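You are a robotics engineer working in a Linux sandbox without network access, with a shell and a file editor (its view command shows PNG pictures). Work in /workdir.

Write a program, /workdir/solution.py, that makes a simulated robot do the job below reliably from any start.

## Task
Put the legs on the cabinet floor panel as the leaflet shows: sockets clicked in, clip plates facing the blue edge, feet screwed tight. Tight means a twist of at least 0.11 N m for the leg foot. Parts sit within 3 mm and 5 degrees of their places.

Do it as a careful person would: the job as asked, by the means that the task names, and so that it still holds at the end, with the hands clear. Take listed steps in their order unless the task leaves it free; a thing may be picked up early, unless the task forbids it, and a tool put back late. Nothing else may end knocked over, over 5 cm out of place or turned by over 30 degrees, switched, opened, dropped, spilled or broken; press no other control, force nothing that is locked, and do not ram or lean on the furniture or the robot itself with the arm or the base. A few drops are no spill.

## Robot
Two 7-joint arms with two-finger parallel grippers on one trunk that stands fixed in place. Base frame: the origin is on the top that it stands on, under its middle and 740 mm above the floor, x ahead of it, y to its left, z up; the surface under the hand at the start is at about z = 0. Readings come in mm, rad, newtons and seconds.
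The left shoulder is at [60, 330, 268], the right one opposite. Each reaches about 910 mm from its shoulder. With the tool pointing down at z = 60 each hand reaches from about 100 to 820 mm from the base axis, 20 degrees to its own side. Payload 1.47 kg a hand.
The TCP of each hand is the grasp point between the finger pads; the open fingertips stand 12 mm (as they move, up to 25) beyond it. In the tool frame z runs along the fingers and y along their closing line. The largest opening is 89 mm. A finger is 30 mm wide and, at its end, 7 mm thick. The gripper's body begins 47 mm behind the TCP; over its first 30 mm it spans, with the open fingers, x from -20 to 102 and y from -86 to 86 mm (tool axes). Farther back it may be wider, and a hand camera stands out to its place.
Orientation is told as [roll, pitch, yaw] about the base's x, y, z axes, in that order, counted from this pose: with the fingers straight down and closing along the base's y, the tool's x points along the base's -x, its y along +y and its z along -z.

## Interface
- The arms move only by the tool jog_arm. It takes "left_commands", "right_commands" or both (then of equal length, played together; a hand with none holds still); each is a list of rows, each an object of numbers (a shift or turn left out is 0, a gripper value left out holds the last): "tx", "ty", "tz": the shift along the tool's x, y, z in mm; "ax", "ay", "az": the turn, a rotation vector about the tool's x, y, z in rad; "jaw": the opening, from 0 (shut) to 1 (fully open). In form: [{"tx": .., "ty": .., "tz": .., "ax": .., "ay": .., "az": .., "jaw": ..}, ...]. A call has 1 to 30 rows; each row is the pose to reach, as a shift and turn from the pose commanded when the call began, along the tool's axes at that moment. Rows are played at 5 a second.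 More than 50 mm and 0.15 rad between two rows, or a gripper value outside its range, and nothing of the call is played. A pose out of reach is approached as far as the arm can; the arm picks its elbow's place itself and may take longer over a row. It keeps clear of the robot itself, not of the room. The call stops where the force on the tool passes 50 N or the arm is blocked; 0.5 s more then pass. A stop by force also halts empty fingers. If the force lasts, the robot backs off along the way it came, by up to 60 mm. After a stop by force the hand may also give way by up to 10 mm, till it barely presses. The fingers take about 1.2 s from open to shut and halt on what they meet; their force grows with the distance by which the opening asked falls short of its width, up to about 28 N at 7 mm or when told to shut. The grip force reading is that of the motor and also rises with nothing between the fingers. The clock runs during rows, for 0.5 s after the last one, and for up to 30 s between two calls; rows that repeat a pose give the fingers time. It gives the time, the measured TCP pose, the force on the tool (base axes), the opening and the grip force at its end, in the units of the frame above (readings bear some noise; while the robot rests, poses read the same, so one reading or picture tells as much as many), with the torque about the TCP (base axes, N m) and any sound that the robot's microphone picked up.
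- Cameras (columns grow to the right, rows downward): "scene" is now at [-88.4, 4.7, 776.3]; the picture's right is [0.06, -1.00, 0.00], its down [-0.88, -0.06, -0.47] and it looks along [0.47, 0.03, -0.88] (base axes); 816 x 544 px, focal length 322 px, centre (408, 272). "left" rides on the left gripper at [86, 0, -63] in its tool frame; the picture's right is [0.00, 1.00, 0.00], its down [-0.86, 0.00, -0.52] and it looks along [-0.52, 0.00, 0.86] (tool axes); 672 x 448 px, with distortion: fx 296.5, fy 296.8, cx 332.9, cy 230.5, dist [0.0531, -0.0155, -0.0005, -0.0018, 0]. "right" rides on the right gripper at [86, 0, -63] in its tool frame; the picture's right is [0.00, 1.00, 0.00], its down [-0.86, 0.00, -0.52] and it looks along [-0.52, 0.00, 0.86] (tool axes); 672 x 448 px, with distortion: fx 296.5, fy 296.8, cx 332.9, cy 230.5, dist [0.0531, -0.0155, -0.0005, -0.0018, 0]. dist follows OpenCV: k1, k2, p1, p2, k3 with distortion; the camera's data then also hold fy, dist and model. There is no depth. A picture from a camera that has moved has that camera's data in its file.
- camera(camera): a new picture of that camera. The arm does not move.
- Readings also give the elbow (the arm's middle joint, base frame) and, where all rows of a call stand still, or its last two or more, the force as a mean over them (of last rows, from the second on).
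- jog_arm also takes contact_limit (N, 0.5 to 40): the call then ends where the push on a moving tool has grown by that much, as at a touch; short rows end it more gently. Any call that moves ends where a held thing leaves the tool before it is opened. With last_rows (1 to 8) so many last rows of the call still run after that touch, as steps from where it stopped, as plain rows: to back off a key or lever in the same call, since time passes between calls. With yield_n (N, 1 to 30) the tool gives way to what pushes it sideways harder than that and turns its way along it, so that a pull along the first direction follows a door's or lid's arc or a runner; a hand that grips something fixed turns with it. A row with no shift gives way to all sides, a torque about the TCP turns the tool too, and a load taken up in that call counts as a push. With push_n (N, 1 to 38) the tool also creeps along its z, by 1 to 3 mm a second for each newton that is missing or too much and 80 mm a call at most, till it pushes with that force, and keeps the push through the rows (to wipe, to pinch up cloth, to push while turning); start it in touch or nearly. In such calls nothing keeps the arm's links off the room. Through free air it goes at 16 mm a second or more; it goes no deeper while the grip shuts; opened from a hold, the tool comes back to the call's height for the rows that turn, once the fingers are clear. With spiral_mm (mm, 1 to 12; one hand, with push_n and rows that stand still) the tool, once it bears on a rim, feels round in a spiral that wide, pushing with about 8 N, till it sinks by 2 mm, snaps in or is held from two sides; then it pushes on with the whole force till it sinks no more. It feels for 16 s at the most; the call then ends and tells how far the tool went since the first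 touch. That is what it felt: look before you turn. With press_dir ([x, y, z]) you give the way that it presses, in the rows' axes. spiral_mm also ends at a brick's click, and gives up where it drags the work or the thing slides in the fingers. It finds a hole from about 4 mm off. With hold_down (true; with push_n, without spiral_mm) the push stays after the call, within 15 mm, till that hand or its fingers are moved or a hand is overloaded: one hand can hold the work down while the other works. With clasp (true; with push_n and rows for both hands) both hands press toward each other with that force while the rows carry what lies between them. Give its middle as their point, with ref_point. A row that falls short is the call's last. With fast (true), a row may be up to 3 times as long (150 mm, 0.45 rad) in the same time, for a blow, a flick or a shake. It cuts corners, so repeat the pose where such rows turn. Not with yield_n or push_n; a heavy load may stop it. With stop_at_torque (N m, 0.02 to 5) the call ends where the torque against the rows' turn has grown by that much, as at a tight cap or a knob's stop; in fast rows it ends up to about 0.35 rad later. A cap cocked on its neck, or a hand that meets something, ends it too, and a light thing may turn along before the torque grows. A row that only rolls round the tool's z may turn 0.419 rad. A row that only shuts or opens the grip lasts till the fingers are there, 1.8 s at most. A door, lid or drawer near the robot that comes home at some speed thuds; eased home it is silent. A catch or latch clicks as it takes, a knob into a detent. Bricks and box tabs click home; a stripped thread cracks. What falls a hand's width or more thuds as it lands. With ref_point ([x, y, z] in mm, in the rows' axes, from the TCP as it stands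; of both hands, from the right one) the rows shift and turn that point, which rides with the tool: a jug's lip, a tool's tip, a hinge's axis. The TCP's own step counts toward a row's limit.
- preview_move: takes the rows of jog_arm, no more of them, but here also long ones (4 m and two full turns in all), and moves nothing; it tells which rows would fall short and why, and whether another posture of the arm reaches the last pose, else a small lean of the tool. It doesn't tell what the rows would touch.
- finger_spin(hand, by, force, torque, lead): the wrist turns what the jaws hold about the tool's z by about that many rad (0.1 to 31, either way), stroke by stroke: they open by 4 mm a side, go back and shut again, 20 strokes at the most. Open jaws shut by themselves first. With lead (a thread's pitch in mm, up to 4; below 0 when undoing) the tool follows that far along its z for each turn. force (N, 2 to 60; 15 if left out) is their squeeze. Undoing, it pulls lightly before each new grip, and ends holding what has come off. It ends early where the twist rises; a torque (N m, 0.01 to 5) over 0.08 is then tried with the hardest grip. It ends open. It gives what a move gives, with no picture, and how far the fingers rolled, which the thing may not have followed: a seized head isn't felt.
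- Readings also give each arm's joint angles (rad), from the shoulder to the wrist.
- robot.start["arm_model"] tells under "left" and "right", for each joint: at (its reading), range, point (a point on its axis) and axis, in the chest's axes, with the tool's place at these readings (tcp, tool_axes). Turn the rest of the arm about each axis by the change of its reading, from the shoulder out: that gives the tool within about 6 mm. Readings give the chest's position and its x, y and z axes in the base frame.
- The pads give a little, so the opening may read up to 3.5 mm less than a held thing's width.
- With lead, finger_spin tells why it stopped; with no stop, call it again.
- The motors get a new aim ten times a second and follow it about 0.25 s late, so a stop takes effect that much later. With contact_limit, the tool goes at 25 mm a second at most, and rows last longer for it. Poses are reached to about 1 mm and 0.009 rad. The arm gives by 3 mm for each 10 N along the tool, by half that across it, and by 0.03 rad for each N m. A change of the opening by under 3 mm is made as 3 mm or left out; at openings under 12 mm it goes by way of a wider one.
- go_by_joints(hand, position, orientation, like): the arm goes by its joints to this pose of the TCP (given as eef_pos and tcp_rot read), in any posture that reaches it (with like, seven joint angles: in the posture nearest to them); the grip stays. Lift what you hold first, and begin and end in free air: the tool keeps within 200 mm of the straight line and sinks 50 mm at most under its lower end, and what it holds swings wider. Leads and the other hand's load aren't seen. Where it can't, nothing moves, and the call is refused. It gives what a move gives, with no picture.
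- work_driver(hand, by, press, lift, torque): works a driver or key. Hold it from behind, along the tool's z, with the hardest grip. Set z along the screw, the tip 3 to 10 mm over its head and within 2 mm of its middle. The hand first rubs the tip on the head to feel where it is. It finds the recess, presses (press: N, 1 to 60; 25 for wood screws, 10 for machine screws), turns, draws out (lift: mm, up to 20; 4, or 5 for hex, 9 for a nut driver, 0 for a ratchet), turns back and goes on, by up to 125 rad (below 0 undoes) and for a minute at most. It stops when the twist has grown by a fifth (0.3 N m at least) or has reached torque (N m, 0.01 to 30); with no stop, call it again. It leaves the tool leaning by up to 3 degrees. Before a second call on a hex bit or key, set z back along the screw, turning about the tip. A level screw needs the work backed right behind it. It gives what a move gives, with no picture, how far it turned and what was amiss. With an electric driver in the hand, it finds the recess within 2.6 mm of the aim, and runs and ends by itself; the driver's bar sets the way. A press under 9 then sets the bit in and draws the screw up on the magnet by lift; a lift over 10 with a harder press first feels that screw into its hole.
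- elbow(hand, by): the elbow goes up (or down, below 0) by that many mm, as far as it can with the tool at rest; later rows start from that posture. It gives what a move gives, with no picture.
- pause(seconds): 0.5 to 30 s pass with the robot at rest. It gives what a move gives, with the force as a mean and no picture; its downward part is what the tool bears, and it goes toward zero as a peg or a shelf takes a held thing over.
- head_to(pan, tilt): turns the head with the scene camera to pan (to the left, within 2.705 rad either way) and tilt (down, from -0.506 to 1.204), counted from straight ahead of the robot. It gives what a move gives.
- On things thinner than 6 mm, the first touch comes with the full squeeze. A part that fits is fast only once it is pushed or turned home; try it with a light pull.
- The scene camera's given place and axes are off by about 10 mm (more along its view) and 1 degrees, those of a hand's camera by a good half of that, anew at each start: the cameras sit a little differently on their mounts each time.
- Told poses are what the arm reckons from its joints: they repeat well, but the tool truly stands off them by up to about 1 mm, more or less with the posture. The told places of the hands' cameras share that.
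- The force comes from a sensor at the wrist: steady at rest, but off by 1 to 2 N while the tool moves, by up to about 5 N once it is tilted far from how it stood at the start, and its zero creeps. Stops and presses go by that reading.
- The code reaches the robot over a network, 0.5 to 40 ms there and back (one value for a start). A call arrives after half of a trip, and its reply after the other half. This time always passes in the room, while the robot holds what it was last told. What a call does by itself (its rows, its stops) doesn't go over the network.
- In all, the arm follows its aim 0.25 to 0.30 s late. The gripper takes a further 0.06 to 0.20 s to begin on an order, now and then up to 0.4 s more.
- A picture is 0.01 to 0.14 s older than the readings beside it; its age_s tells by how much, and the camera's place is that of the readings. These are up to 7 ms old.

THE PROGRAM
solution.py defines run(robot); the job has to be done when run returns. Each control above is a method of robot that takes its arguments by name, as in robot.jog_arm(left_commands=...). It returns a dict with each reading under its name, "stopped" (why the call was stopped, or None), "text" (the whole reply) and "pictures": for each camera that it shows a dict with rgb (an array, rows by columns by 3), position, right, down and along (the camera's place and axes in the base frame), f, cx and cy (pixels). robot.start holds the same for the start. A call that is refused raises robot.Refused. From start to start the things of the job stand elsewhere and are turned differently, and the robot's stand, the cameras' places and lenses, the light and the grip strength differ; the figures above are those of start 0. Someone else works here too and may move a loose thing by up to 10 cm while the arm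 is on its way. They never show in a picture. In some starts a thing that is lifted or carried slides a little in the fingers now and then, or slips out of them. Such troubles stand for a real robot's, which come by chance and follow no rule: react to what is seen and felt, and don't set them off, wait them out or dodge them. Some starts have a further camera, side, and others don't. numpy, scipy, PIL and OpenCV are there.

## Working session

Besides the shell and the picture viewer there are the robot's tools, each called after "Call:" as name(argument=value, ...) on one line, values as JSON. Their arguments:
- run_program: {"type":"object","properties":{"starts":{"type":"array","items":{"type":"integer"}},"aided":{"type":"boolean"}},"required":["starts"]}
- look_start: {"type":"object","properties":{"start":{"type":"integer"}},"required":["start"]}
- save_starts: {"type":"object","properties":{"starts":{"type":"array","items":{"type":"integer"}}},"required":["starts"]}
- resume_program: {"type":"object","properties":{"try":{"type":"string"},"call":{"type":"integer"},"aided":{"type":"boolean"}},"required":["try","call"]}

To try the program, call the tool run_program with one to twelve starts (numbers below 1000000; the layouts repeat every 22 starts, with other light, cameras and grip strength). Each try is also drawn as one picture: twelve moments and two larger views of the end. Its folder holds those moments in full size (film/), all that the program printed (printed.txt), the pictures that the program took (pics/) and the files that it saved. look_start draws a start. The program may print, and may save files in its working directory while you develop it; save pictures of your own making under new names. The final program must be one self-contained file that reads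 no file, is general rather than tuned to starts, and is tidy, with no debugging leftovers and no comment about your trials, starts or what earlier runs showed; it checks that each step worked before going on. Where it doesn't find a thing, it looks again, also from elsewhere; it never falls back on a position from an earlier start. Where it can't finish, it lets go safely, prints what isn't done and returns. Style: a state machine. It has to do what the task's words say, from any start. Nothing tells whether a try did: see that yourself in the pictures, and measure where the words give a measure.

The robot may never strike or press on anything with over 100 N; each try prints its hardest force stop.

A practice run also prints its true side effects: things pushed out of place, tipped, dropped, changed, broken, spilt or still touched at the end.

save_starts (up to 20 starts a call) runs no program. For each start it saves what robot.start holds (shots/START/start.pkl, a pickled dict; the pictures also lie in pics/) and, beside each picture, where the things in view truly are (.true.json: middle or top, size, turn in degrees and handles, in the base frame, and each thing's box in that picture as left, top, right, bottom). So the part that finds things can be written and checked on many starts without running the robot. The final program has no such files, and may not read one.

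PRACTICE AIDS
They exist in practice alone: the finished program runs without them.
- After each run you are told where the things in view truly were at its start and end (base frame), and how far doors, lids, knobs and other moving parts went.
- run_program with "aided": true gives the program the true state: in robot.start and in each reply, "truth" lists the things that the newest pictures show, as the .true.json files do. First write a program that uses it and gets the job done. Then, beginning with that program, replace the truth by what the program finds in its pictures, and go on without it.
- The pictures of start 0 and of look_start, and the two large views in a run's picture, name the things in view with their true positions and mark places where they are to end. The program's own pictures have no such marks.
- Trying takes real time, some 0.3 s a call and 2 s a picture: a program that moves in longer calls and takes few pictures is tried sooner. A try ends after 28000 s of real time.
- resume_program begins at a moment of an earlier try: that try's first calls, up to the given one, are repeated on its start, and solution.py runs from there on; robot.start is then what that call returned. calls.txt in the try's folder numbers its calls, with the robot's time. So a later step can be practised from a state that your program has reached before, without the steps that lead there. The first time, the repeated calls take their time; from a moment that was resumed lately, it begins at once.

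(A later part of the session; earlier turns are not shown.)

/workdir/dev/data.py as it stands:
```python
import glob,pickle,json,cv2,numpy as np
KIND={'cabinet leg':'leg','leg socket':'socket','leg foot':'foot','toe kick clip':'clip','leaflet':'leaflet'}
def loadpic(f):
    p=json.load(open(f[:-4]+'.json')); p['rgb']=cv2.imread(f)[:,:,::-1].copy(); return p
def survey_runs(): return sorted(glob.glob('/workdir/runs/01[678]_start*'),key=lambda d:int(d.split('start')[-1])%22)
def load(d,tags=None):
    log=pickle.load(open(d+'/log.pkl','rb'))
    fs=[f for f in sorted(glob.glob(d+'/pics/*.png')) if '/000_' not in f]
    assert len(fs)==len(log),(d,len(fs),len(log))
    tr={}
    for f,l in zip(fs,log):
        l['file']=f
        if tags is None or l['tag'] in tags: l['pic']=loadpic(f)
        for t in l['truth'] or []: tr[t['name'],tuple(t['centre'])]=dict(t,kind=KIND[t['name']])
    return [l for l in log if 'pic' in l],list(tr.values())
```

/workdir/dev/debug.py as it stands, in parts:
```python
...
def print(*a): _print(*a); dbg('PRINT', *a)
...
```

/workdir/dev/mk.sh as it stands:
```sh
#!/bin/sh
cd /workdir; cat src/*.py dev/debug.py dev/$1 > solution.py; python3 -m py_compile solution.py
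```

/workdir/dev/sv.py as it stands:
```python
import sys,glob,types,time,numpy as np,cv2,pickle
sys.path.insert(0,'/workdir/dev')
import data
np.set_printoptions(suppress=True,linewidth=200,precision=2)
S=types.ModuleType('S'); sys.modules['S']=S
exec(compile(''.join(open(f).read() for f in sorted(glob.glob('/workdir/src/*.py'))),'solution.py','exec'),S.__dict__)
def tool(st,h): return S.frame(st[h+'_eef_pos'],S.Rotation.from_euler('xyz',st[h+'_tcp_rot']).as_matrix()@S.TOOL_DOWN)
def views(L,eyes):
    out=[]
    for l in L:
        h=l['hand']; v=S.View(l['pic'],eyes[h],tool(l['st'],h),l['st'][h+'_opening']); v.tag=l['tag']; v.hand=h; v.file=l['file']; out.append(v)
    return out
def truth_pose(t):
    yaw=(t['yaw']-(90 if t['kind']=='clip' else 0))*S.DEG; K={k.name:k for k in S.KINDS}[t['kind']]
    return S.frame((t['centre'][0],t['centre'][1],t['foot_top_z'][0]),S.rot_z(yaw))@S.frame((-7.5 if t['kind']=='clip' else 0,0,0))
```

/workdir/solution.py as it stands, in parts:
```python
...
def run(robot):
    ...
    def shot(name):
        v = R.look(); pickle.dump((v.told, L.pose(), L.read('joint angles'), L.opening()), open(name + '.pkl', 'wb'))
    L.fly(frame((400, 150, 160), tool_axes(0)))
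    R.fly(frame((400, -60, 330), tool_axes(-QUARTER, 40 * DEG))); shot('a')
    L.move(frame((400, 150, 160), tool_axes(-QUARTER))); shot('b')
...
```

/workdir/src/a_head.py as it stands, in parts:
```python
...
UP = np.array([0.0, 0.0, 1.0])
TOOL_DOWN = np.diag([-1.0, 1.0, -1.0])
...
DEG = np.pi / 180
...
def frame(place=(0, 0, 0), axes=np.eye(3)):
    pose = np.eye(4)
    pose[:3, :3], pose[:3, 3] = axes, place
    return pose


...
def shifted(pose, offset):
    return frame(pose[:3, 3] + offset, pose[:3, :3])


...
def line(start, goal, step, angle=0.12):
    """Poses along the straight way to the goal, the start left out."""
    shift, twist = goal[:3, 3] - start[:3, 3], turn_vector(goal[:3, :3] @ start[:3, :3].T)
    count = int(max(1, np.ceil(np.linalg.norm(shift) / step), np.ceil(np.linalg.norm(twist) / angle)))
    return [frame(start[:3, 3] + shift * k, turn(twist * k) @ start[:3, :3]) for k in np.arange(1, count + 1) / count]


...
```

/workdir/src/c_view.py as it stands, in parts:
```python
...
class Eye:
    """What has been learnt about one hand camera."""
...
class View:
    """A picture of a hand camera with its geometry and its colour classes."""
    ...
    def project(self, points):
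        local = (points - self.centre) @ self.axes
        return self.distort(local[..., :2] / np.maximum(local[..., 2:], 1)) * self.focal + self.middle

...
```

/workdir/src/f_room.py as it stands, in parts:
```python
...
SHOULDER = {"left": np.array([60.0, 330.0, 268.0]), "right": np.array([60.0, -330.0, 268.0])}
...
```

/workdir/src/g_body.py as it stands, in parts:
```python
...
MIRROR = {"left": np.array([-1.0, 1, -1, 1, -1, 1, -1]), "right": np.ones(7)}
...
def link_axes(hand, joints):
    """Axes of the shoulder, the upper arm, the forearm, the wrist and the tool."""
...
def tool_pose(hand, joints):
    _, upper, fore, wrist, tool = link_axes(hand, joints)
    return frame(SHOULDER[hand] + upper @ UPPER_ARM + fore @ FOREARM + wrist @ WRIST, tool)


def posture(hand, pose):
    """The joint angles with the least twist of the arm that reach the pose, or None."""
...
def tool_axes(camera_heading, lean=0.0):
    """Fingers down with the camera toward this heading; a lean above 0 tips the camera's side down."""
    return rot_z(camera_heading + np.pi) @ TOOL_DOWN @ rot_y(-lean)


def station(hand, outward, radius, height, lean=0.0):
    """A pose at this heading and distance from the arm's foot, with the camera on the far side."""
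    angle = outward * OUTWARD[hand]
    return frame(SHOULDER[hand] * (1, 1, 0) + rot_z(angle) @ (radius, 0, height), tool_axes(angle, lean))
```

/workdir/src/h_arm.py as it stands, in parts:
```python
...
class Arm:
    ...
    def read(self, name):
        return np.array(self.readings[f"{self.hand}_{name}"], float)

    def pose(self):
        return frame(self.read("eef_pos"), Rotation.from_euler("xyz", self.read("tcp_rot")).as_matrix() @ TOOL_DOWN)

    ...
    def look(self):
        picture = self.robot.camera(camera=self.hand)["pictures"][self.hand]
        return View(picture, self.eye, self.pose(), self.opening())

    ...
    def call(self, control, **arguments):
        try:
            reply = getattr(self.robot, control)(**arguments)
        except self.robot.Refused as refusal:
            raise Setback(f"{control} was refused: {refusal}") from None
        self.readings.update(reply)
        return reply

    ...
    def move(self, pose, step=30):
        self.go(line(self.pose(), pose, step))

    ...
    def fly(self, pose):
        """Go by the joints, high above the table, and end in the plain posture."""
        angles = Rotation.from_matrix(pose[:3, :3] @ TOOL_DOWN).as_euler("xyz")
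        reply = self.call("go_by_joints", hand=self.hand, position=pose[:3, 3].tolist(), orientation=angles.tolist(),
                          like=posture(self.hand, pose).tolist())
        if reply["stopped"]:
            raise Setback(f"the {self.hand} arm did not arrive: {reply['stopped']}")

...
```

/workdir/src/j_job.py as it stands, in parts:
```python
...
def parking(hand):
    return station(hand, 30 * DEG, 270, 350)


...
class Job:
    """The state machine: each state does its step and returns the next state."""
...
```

View /workdir/view/a.png

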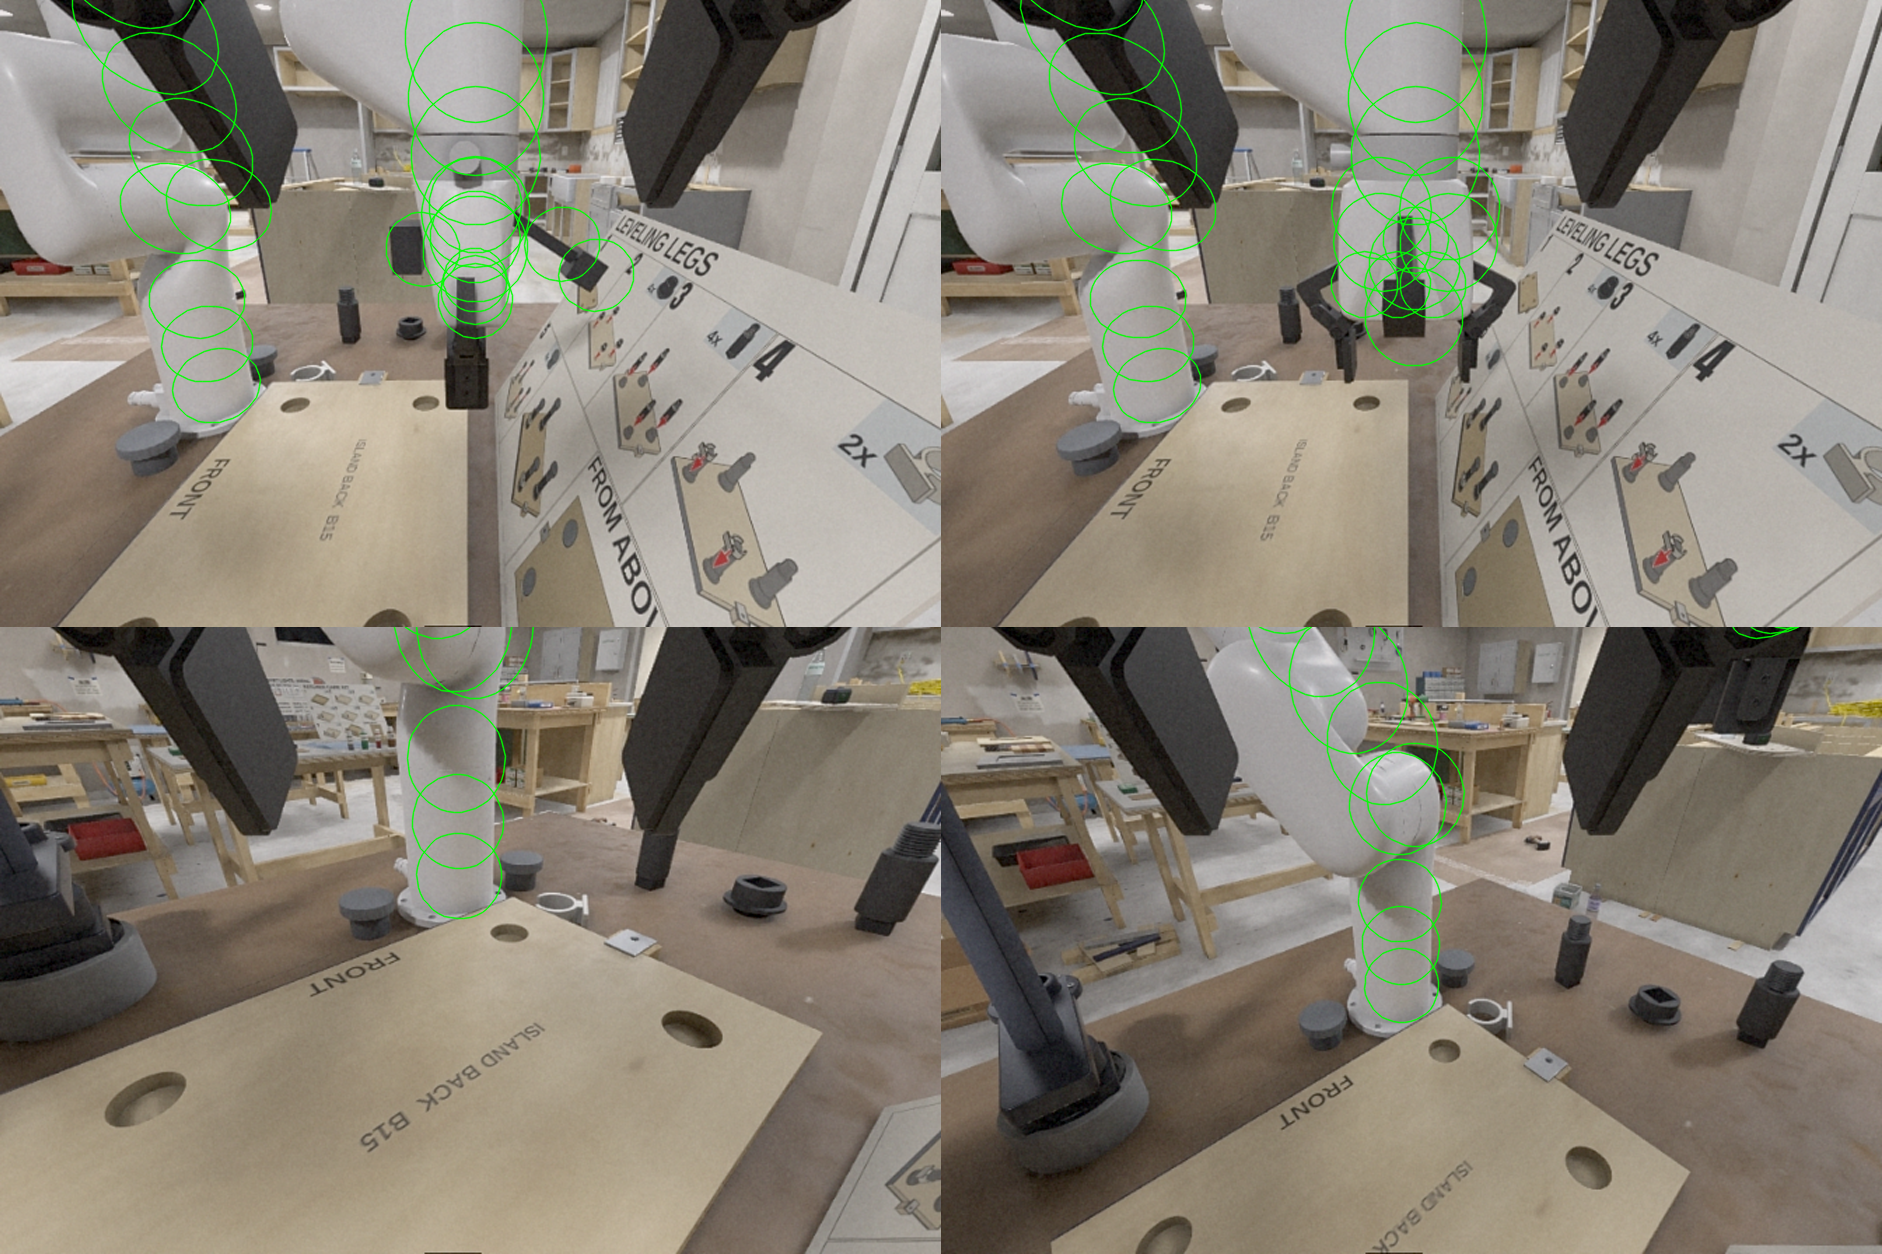

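```bash
cd /workdir; python3 - <<'E'
import pickle
s=pickle.load(open('shots/11/start.pkl','rb'))
for h in ('left','right'):
    m=s['arm_model'][h]; print(h,[j['range'] for j in (m['joints'] if 'joints' in m else m)])
E
cd dev; cat > t20.py <<'E'
from sv import *
ims=[]
for k,cam,box in ((1,'scene',(150,20,570,300)),(12,'side',(150,20,650,353))):
    s=pickle.load(open(f'../shots/{k}/start.pkl','rb')); p=s['pictures'][cam]; v=S.View(p,S.Eye(),np.eye(4),80); sc=900/(box[2]-box[0])
    im=cv2.resize(v.rgb[box[1]:box[3],box[0]:box[2],::-1],(900,600),interpolation=cv2.INTER_CUBIC)
    for h in S.HANDS:
        q=np.array(s[h+'_joint angles']); print(h,q*S.MIRROR[h])
        sh,up,fo,wr,to=S.link_axes(h,q); root=S.SHOULDER[h]; el=root+up@S.UPPER_ARM; en=el+fo@S.FOREARM
        P=lambda x:tuple(((v.project(x)-box[:2])*sc).astype(int).tolist())
        for a,b,c in ((root,el,(0,255,0)),(el,en,(0,255,0)),(root,root+100*sh[:,1],(0,0,255)),(el,el+100*fo[:,1],(0,0,255)),(en,en+100*wr[:,1],(0,0,255))): cv2.line(im,P(a),P(b),c,2,cv2.LINE_AA)
    ims.append(im)
cv2.imwrite('../view/a.png',np.hstack(ims))
E
python3 t20.py
```

```text
left [-0.76 -0.28  0.11  2.09  0.03  1.33  2.48]
right [ 1.3  -0.76 -0.71  2.13 -0.47  1.63 -2.43]
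left [-1.06 -0.36  0.38  2.1   0.14  1.39  2.41]
right [ 1.69 -0.7  -0.99  1.96 -0.56  1.61 -2.33]Traceback (most recent call last):
  File "<stdin>", line 4, in <module>
TypeError: string indices must be integers, not 'str'
```

View /workdir/view/a.png

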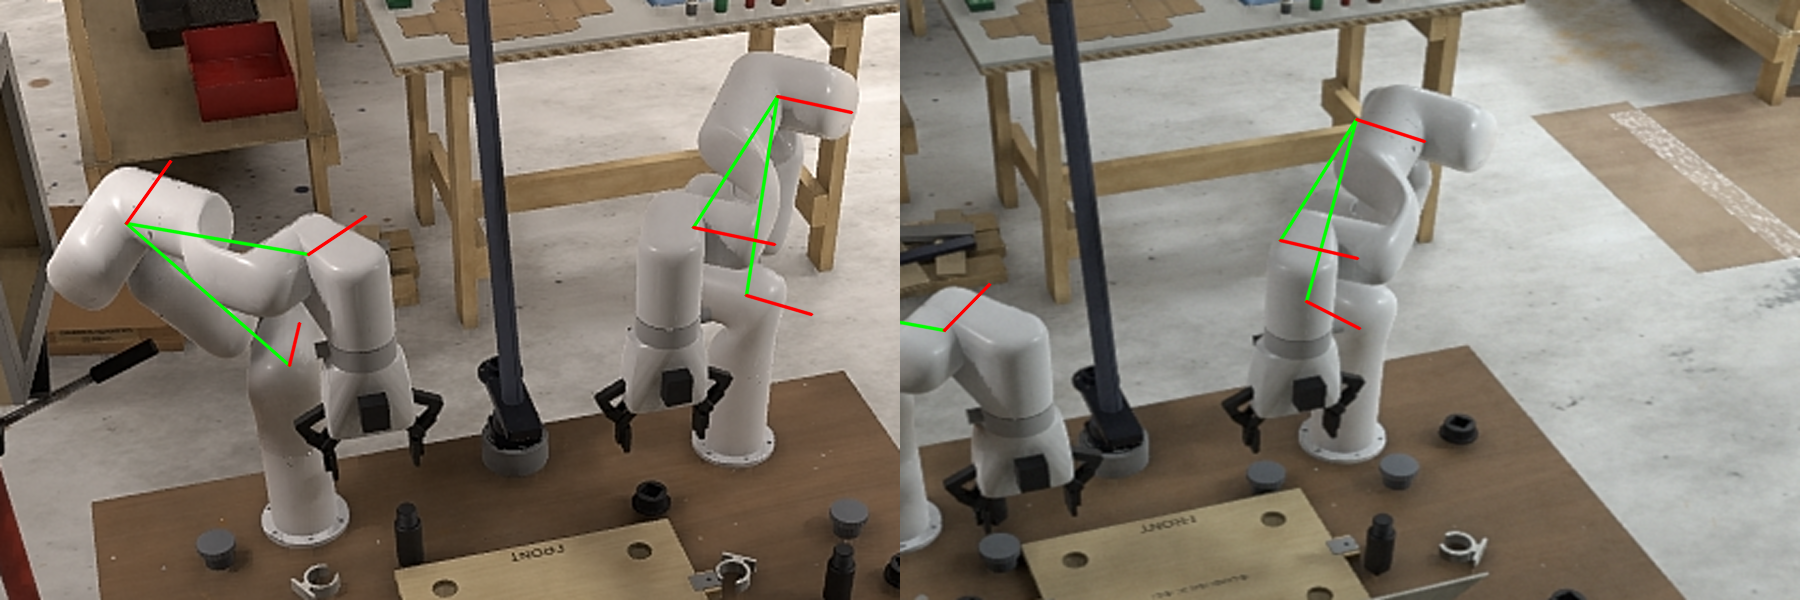

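```bash
cd /workdir; python3 - <<'E'
import pickle
s=pickle.load(open('shots/11/start.pkl','rb'))
print(str(s['arm_model'])[:1500])
E
```

```text
{'left': {'at': [-1.5146, -0.26494, -0.03089, 1.99596, -0.0075, 1.4104, 1.59872], 'range': [[-3.05433, 3.05433], [-2.02458, 2.05949], [-3.05433, 3.05433], [-0.05236, 3.15905], [-3.05433, 3.05433], [-1.65806, 3.10669], [-3.05433, 3.05433]], 'point': [[60.0, 330.0, 0.0], [60.0, 330.0, 0.0], [55.7, 253.4, 282.8], [56.9, 304.0, 296.6], [66.0, 654.4, 318.4], [66.0, 654.4, 318.4], [68.2, 730.4, 221.4]], 'axis': [[0.0, 0.0, -1.0], [-0.9984, 0.0562, 0.0], [0.0147, 0.2615, -0.9651], [-0.9996, 0.0265, -0.0081], [-0.0274, -0.9868, 0.1596], [-0.9996, 0.0277, -0.0007], [-0.0007, 0.0, 1.0]], 'slides': [False, False, False, False, False, False, False], 'tcp': [68.3, 730.4, 71.6], 'tool_axes': [[-1.0, -0.0002, -0.0007], [-0.0002, 1.0, 0.0], [0.0007, 0.0, -1.0]]}, 'right': {'at': [0.77702, 0.08098, 0.0843, 1.6345, -0.00855, 1.42681, -2.28394], 'range': [[-3.05433, 3.05433], [-2.02458, 2.05949], [-3.05433, 3.05433], [-0.05236, 3.15905], [-3.05433, 3.05433], [-1.65806, 3.10669], [-3.05433, 3.05433]], 'point': [[60.0, -330.0, 0.0], [60.0, -330.0, 0.0], [76.9, -313.4, 292.1], [111.0, -273.7, 287.8], [339.3, -8.2, 315.2], [339.3, -8.2, 315.2], [388.8, 49.3, 218.2]], 'axis': [[0.0, 0.0, 1.0], [-0.7012, 0.713, 0.0], [0.0577, 0.0568, 0.9967], [-0.7585, 0.6516, 0.0068], [0.6441, 0.7513, -0.144], [-0.7593, 0.6507, -0.0016], [0.0008, -0.0014, -1.0]], 'slides': [False, False, False, False, False, False, False], 'tcp': [388.9, 49.1, 68.4], 'tool_axes': [[-1.0, -0.0046, -0.0008], [-0.0046, 1.0, -0.0014], [
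```

```bash
cd /workdir; cat > dev/x1.py <<'E'

import re
def run(robot):
    J = Job(robot); L, R = J.arms
    for arm in J.arms:
        arm.move(shifted(arm.pose(), UP * max(0, 350 - arm.pose()[2, 3]))); arm.fly(parking(arm.hand))
    hole = np.array([175., 310, 0])
    R.fly(station('right', -50 * DEG, 450, 350)); R.move(frame((300, 230, 300), tool_axes(20 * DEG)))
    def joints(q):
        q = np.array(q) * MIRROR['left']; pose = tool_pose('left', q)
        angles = Rotation.from_matrix(pose[:3, :3] @ TOOL_DOWN).as_euler("xyz")
        r = L.call("go_by_joints", hand='left', position=pose[:3, 3].tolist(), orientation=angles.tolist(), like=q.tolist())
        print('left', (L.read('joint angles') * MIRROR['left']).round(2), L.pose()[:3, 3].round(), r['stopped'])
    for q1 in (60, 115, 170, 60, 0, -60, -100):
        joints([q1 * DEG, 0, (60 - q1) * DEG, 1.9, 0, 1.24, 0])
        if q1 in (115, 0): continue
        for cam in (-50, -30, -10, 10, 30):
            out = []
            for z in (235, 160, 120, 86, 41):
                rows = R.rows([frame((260, 300, z + 20), tool_axes(cam * DEG)), frame(hole + (15, 0, z), tool_axes(cam * DEG)), frame(hole + UP * z, tool_axes(cam * DEG))], jaw=62 / 89)
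                t = robot.preview_move(right_commands=rows)['text']
                out.append('ok' if 'every row' in t else '/'.join(a[-3:] + b for a, b in re.findall(r"meet the ([\w' ]+); short by (\d+)", t)) or t)
            print('  ', cam, out)
E
dev/mk.sh x1.py
```

```text
(no output)
```

Call:
run_program(starts=[11])

```text
start 11: the program ran to its end; ended at 32 s after 138 calls; force stops 0; side effects: none; picture: runs/020_start11/film.png
truly, at the start (base frame, mm): cabinet leg middle [383.0, 615.0, 52.0], turned 101.0 degrees; toe kick clip middle [165.0, 398.0, 10.0], turned 128.0 degrees; cabinet leg middle [324.0, -237.0, 52.0], turned -45.0 degrees; toe kick clip middle [55.0, -132.0, 10.0], turned 94.0 degrees; cabinet leg middle [182.0, 552.0, 52.0], turned 80.0 degrees; cabinet leg middle [53.0, -204.0, 52.0], turned -85.0 degrees; leg socket middle [292.0, 568.0, 18.0], turned -23.0 degrees; leg foot middle [53.0, 228.0, 19.0], turned -119.0 degrees; leg socket middle [231.0, -320.0, 18.0], turned -106.0 degrees; leg foot middle [144.0, -68.0, 19.0], turned -55.0 degrees; leg socket middle [540.0, 462.0, 18.0], turned -110.0 degrees; leg foot middle [72.0, 432.0, 19.0], turned 33.0 degrees; leg socket middle [240.0, -168.0, 18.0], turned -82.0 degrees; leg foot middle [411.0, -185.0, 19.0], turned -70.0 degrees; leaflet middle [525.0, 131.0, 133.0], turned -93.0 degrees
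truly, at the end (base frame, mm): cabinet leg middle [383.0, 615.0, 52.0], turned 101.0 degrees; toe kick clip middle [165.0, 398.0, 10.0], turned 128.0 degrees; cabinet leg middle [324.0, -237.0, 52.0], turned -45.0 degrees; toe kick clip middle [55.0, -132.0, 10.0], turned 94.0 degrees; cabinet leg middle [182.0, 552.0, 52.0], turned 80.0 degrees; cabinet leg middle [53.0, -204.0, 52.0], turned -85.0 degrees; leg socket middle [292.0, 568.0, 18.0], turned -23.0 degrees; leg foot middle [53.0, 228.0, 19.0], turned -119.0 degrees; leg socket middle [231.0, -320.0, 18.0], turned -106.0 degrees; leg foot middle [144.0, -68.0, 19.0], turned -55.0 degrees; leg socket middle [540.0, 462.0, 18.0], turned -110.0 degrees; leg foot middle [72.0, 432.0, 19.0], turned 33.0 degrees; leg socket middle [240.0, -168.0, 18.0], turned -82.0 degrees; leg foot middle [411.0, -185.0, 19.0], turned -70.0 degrees; leaflet middle [525.0, 131.0, 133.0], turned -93.0 degrees
left [ 1.   -0.    0.05  1.9  -0.    1.24 -0.  ] [299. 743. 277.] None
   -50 ['arm64', 'arm55', 'arm55', 'arm49', 'arm49']
   -30 ['arm51', 'arm44', 'arm55', 'arm49', 'arm49']
   -10 ['arm58', 'arm57', 'arm54', 'arm49', 'arm49']
   10 ['arm55', 'arm55', 'arm54', 'arm61', 'arm61']
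   30 ['arm58', 'arm57', 'arm54', 'arm61', 'arm60']
left [ 1.    0.    0.05  1.9  -0.    1.24  0.  ] [299. 744. 277.] None
left [ 1.    0.    0.05  1.9  -0.    1.24  0.  ] [299. 744. 277.] None
   -50 ['arm64', 'arm55', 'arm54', 'arm49', 'arm49']
   -30 ['arm51', 'arm44', 'arm54', 'arm49', 'arm49']
   -10 ['arm57', 'arm55', 'arm52', 'arm61', 'arm61']
   10 ['arm55', 'arm54', 'arm52', 'arm61', 'arm60']
   30 ['arm57', 'arm57', 'arm52', 'arm60', 'arm58']
left [ 1.    0.    0.05  1.9  -0.    1.24  0.  ] [299. 744. 277.] None
   -50 ['arm63', 'arm55', 'arm55', 'arm49', 'arm49']
   -30 ['arm51', 'arm44', 'arm54', 'arm49', 'arm49']
   -10 ['arm58', 'arm57', 'arm54', 'arm61', 'arm61']
   10 ['arm55', 'arm55', 'arm52', 'arm61', 'arm60']
   30 ['arm58', 'arm57', 'arm52', 'arm60', 'arm58']
left [ 1.    0.    0.05  1.9  -0.    1.24  0.  ] [299. 744. 277.] None
left [ 1.    0.    0.05  1.9  -0.    1.24  0.  ] [299. 744. 277.] None
   -50 ['arm64', 'arm55', 'arm54', 'arm49', 'arm49']
   -30 ['arm51', 'arm44', 'arm54', 'arm49', 'arm49']
   -10 ['arm57', 'arm55', 'arm52', 'arm61', 'arm61']
   10 ['arm55', 'arm54', 'arm52', 'arm60', 'arm60']
   30 ['arm57', 'arm57', 'arm52', 'arm60', 'arm58']
left [ 1.    0.    0.05  1.9  -0.    1.24  0.  ] [299. 744. 277.] None
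   -50 ['arm64', 'arm55', 'arm54', 'arm49', 'arm49']
   -30 ['arm51', 'arm44', 'arm54', 'arm49', 'arm49']
   -10 ['arm57', 'arm55', 'arm52', 'arm61', 'arm61']
   10 ['arm55', 'arm54', 'arm52', 'arm61', 'arm60']
   30 ['arm57', 'arm57', 'arm52', 'arm60', 'arm58']
```

```bash
cd /workdir; python3 - <<'E'
s=open('dev/x1.py').read()
s=s.replace('''for q1 in (60, 115, 170, 60, 0, -60, -100):
        joints([q1 * DEG, 0, (60 - q1) * DEG, 1.9, 0, 1.24, 0])
        if q1 in (115, 0): continue''','''for n, q1 in enumerate((115, 170, 60, 0, -60, -100)):
        e = 0.2 * (n % 2)
        joints([q1 * DEG, 0, (60 - q1) * DEG, 1.9 - e, 0, 1.24 + e, 0])
        if q1 in (115, 60): continue''')
open('dev/x1.py','w').write(s)
E
dev/mk.sh x1.py
```

```text
(no output)
```

Call:
run_program(starts=[11])

```text
start 11: the program ran to its end; ended at 30 s after 112 calls; force stops 0; side effects: none; picture: runs/021_start11/film.png
truly, at the start (base frame, mm): cabinet leg middle [383.0, 615.0, 52.0], turned 101.0 degrees; toe kick clip middle [165.0, 398.0, 10.0], turned 128.0 degrees; cabinet leg middle [324.0, -237.0, 52.0], turned -45.0 degrees; toe kick clip middle [55.0, -132.0, 10.0], turned 94.0 degrees; cabinet leg middle [182.0, 552.0, 52.0], turned 80.0 degrees; cabinet leg middle [53.0, -204.0, 52.0], turned -85.0 degrees; leg socket middle [292.0, 568.0, 18.0], turned -23.0 degrees; leg foot middle [53.0, 228.0, 19.0], turned -119.0 degrees; leg socket middle [231.0, -320.0, 18.0], turned -106.0 degrees; leg foot middle [144.0, -68.0, 19.0], turned -55.0 degrees; leg socket middle [540.0, 462.0, 18.0], turned -110.0 degrees; leg foot middle [72.0, 432.0, 19.0], turned 33.0 degrees; leg socket middle [240.0, -168.0, 18.0], turned -82.0 degrees; leg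 foot middle [411.0, -185.0, 19.0], turned -70.0 degrees; leaflet middle [525.0, 131.0, 133.0], turned -93.0 degrees
truly, at the end (base frame, mm): cabinet leg middle [383.0, 615.0, 52.0], turned 101.0 degrees; toe kick clip middle [165.0, 398.0, 10.0], turned 128.0 degrees; cabinet leg middle [324.0, -237.0, 52.0], turned -45.0 degrees; toe kick clip middle [55.0, -132.0, 10.0], turned 94.0 degrees; cabinet leg middle [182.0, 552.0, 52.0], turned 80.0 degrees; cabinet leg middle [53.0, -204.0, 52.0], turned -85.0 degrees; leg socket middle [292.0, 568.0, 18.0], turned -23.0 degrees; leg foot middle [53.0, 228.0, 19.0], turned -119.0 degrees; leg socket middle [231.0, -320.0, 18.0], turned -106.0 degrees; leg foot middle [144.0, -68.0, 19.0], turned -55.0 degrees; leg socket middle [540.0, 462.0, 18.0], turned -110.0 degrees; leg foot middle [72.0, 432.0, 19.0], turned 33.0 degrees; leg socket middle [240.0, -168.0, 18.0], turned -82.0 degrees; leg foot middle [411.0, -185.0, 19.0], turned -70.0 degrees; leaflet middle [525.0, 131.0, 133.0], turned -93.0 degrees
left [ 1.8   0.   -0.75  1.9   0.    1.24 -0.  ] [298. 744. 277.] None
left [ 1.77  0.   -0.73  1.7   0.    1.44 -0.  ] [299. 745. 347.] None
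   -50 ['arm58', 'arm60', 'arm57', 'arm38', 'arm37']
   -30 ['arm58', 'arm60', 'arm57', 'arm38', 'arm37']
   -10 ['arm60', 'arm61', 'arm58', 'arm38', 'arm37']
   10 ['arm55', 'arm54', 'arm52', 'arm38', 'arm37']
   30 ['arm57', 'arm49', 'arm46', 'arm44', 'arm38']
left [ 1.74  0.   -0.7   1.9   0.    1.24 -0.  ] [299. 744. 276.] None
left [ 1.72  0.   -0.67  1.7  -0.    1.44 -0.  ] [299. 744. 347.] None
   -50 ['arm60', 'arm61', 'arm58', 'arm41', 'arm41']
   -30 ['arm61', 'arm63', 'arm61', 'arm41', 'arm41']
   -10 ['arm63', 'arm63', 'arm61', 'arm41', 'arm41']
   10 ['arm57', 'arm58', 'arm57', 'arm41', 'arm41']
   30 ['arm57', 'arm49', 'arm47', 'arm44', 'arm41']
left [ 1.7   0.   -0.65  1.9  -0.    1.24 -0.  ] [299. 744. 278.] None
   -50 ['arm61', 'arm61', 'arm58', 'arm43', 'arm43']
   -30 ['arm63', 'arm64', 'arm61', 'arm43', 'arm43']
   -10 ['arm63', 'arm64', 'arm61', 'arm43', 'arm43']
   10 ['arm58', 'arm61', 'arm60', 'arm43', 'arm43']
   30 ['arm55', 'arm51', 'arm47', 'arm44', 'arm43']
left [ 1.67  0.   -0.62  1.7   0.    1.44 -0.  ] [299. 745. 347.] None
   -50 ['arm61', 'arm63', 'arm60', 'arm44', 'arm44']
   -30 ['arm64', 'arm66', 'arm63', 'arm44', 'arm44']
   -10 ['arm64', 'arm66', 'arm63', 'arm44', 'arm44']
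   10 ['arm61', 'arm63', 'arm61', 'arm44', 'arm43']
   30 ['arm55', 'arm50', 'arm49', 'arm44', 'arm43']
```

```bash
cd /workdir; python3 - <<'E'
s=open('dev/x1.py').read()
s=s.replace('''for n, q1 in enumerate((115, 170, 60, 0, -60, -100)):
        e = 0.2 * (n % 2)
        joints([q1 * DEG, 0, (60 - q1) * DEG, 1.9 - e, 0, 1.24 + e, 0])
        if q1 in (115, 60): continue''','''for n, (q1, r) in enumerate(((70, 400), (110, 400), (140, 400), (165, 400), (165, 470))):
        joints(posture('left', station('left', q1 * DEG, r, 350)) * MIRROR['left'])
        if q1 in (70, 110): continue''')
s+='''
    v = R.look()
'''
open('dev/x1.py','w').write(s)
E
dev/mk.sh x1.py
```

```text
(no output)
```

Call:
run_program(starts=[11])

```text
start 11: the program ran to its end; ended at 22 s after 87 calls; force stops 0; side effects: none; picture: runs/022_start11/film.png
truly, at the start (base frame, mm): cabinet leg middle [383.0, 615.0, 52.0], turned 101.0 degrees; toe kick clip middle [165.0, 398.0, 10.0], turned 128.0 degrees; cabinet leg middle [324.0, -237.0, 52.0], turned -45.0 degrees; toe kick clip middle [55.0, -132.0, 10.0], turned 94.0 degrees; cabinet leg middle [182.0, 552.0, 52.0], turned 80.0 degrees; cabinet leg middle [53.0, -204.0, 52.0], turned -85.0 degrees; leg socket middle [292.0, 568.0, 18.0], turned -23.0 degrees; leg foot middle [53.0, 228.0, 19.0], turned -119.0 degrees; leg socket middle [231.0, -320.0, 18.0], turned -106.0 degrees; leg foot middle [144.0, -68.0, 19.0], turned -55.0 degrees; leg socket middle [540.0, 462.0, 18.0], turned -110.0 degrees; leg foot middle [72.0, 432.0, 19.0], turned 33.0 degrees; leg socket middle [240.0, -168.0, 18.0], turned -82.0 degrees; leg foot middle [411.0, -185.0, 19.0], turned -70.0 degrees; leaflet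 middle [525.0, 131.0, 133.0], turned -93.0 degrees
truly, at the end (base frame, mm): cabinet leg middle [383.0, 615.0, 52.0], turned 101.0 degrees; toe kick clip middle [165.0, 398.0, 10.0], turned 128.0 degrees; cabinet leg middle [324.0, -237.0, 52.0], turned -45.0 degrees; toe kick clip middle [55.0, -132.0, 10.0], turned 94.0 degrees; cabinet leg middle [182.0, 552.0, 52.0], turned 80.0 degrees; cabinet leg middle [53.0, -204.0, 52.0], turned -85.0 degrees; leg socket middle [292.0, 568.0, 18.0], turned -23.0 degrees; leg foot middle [53.0, 228.0, 19.0], turned -119.0 degrees; leg socket middle [231.0, -320.0, 18.0], turned -106.0 degrees; leg foot middle [144.0, -68.0, 19.0], turned -55.0 degrees; leg socket middle [540.0, 462.0, 18.0], turned -110.0 degrees; leg foot middle [72.0, 432.0, 19.0], turned 33.0 degrees; leg socket middle [240.0, -168.0, 18.0], turned -82.0 degrees; leg foot middle [411.0, -185.0, 19.0], turned -70.0 degrees; leaflet middle [525.0, 131.0, 133.0], turned -93.0 degrees
left [ 1.18 -0.26  0.04  1.96  0.    1.44 -0.  ] [196. 707. 350.] None
left [ 1.94 -0.26 -0.02  1.96 -0.    1.44  0.  ] [-76. 706. 350.] None
left [ 2.37 -0.26  0.07  1.96  0.01  1.44 -0.01] [-247.  587.  351.] None
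   -50 ['arm57', 'arm37', 'arm37', 'arm35', 'arm12']
   -30 ['arm58', 'arm37', 'arm37', 'arm35', 'arm12']
   -10 ['arm58', 'arm37', 'arm37', 'arm35', 'arm12']
   10 ['arm55', 'arm37', 'arm35', 'arm35', 'arm12']
   30 ['arm44', 'arm37', 'arm35', 'arm35', 'arm12']
left [ 2.79 -0.27  0.08  1.97  0.02  1.44 -0.01] [-326.  433.  350.] None
   -50 ['arm31', 'arm12', 'arm6', 'arm6', 'ody8']
   -30 ['arm29', 'arm12', 'arm6', 'arm6', 'ody15']
   -10 ['arm29', 'arm12', 'arm6', 'arm6', 'ody12']
   10 ['arm18', 'arm11', 'arm6', 'arm6', 'ody15']
   30 ['arm18', 'arm12', 'arm8', 'arm6', 'ody8']
left [ 2.76 -0.03  0.12  1.72 -0.    1.45  0.  ] [-393.  452.  350.] None
   -50 ['arm14', 'arm5', 'ok', 'arm7', 'ody8']
   -30 ['arm13', 'arm5', 'arm10', 'arm11', 'ody15']
   -10 ['arm11', 'arm8', 'arm9', 'arm9', 'ody12']
   10 ['ok', 'arm8', 'arm11', 'arm12', 'ody15']
   30 ['arm8', 'arm6', 'ok', 'arm8', 'ody8']
```

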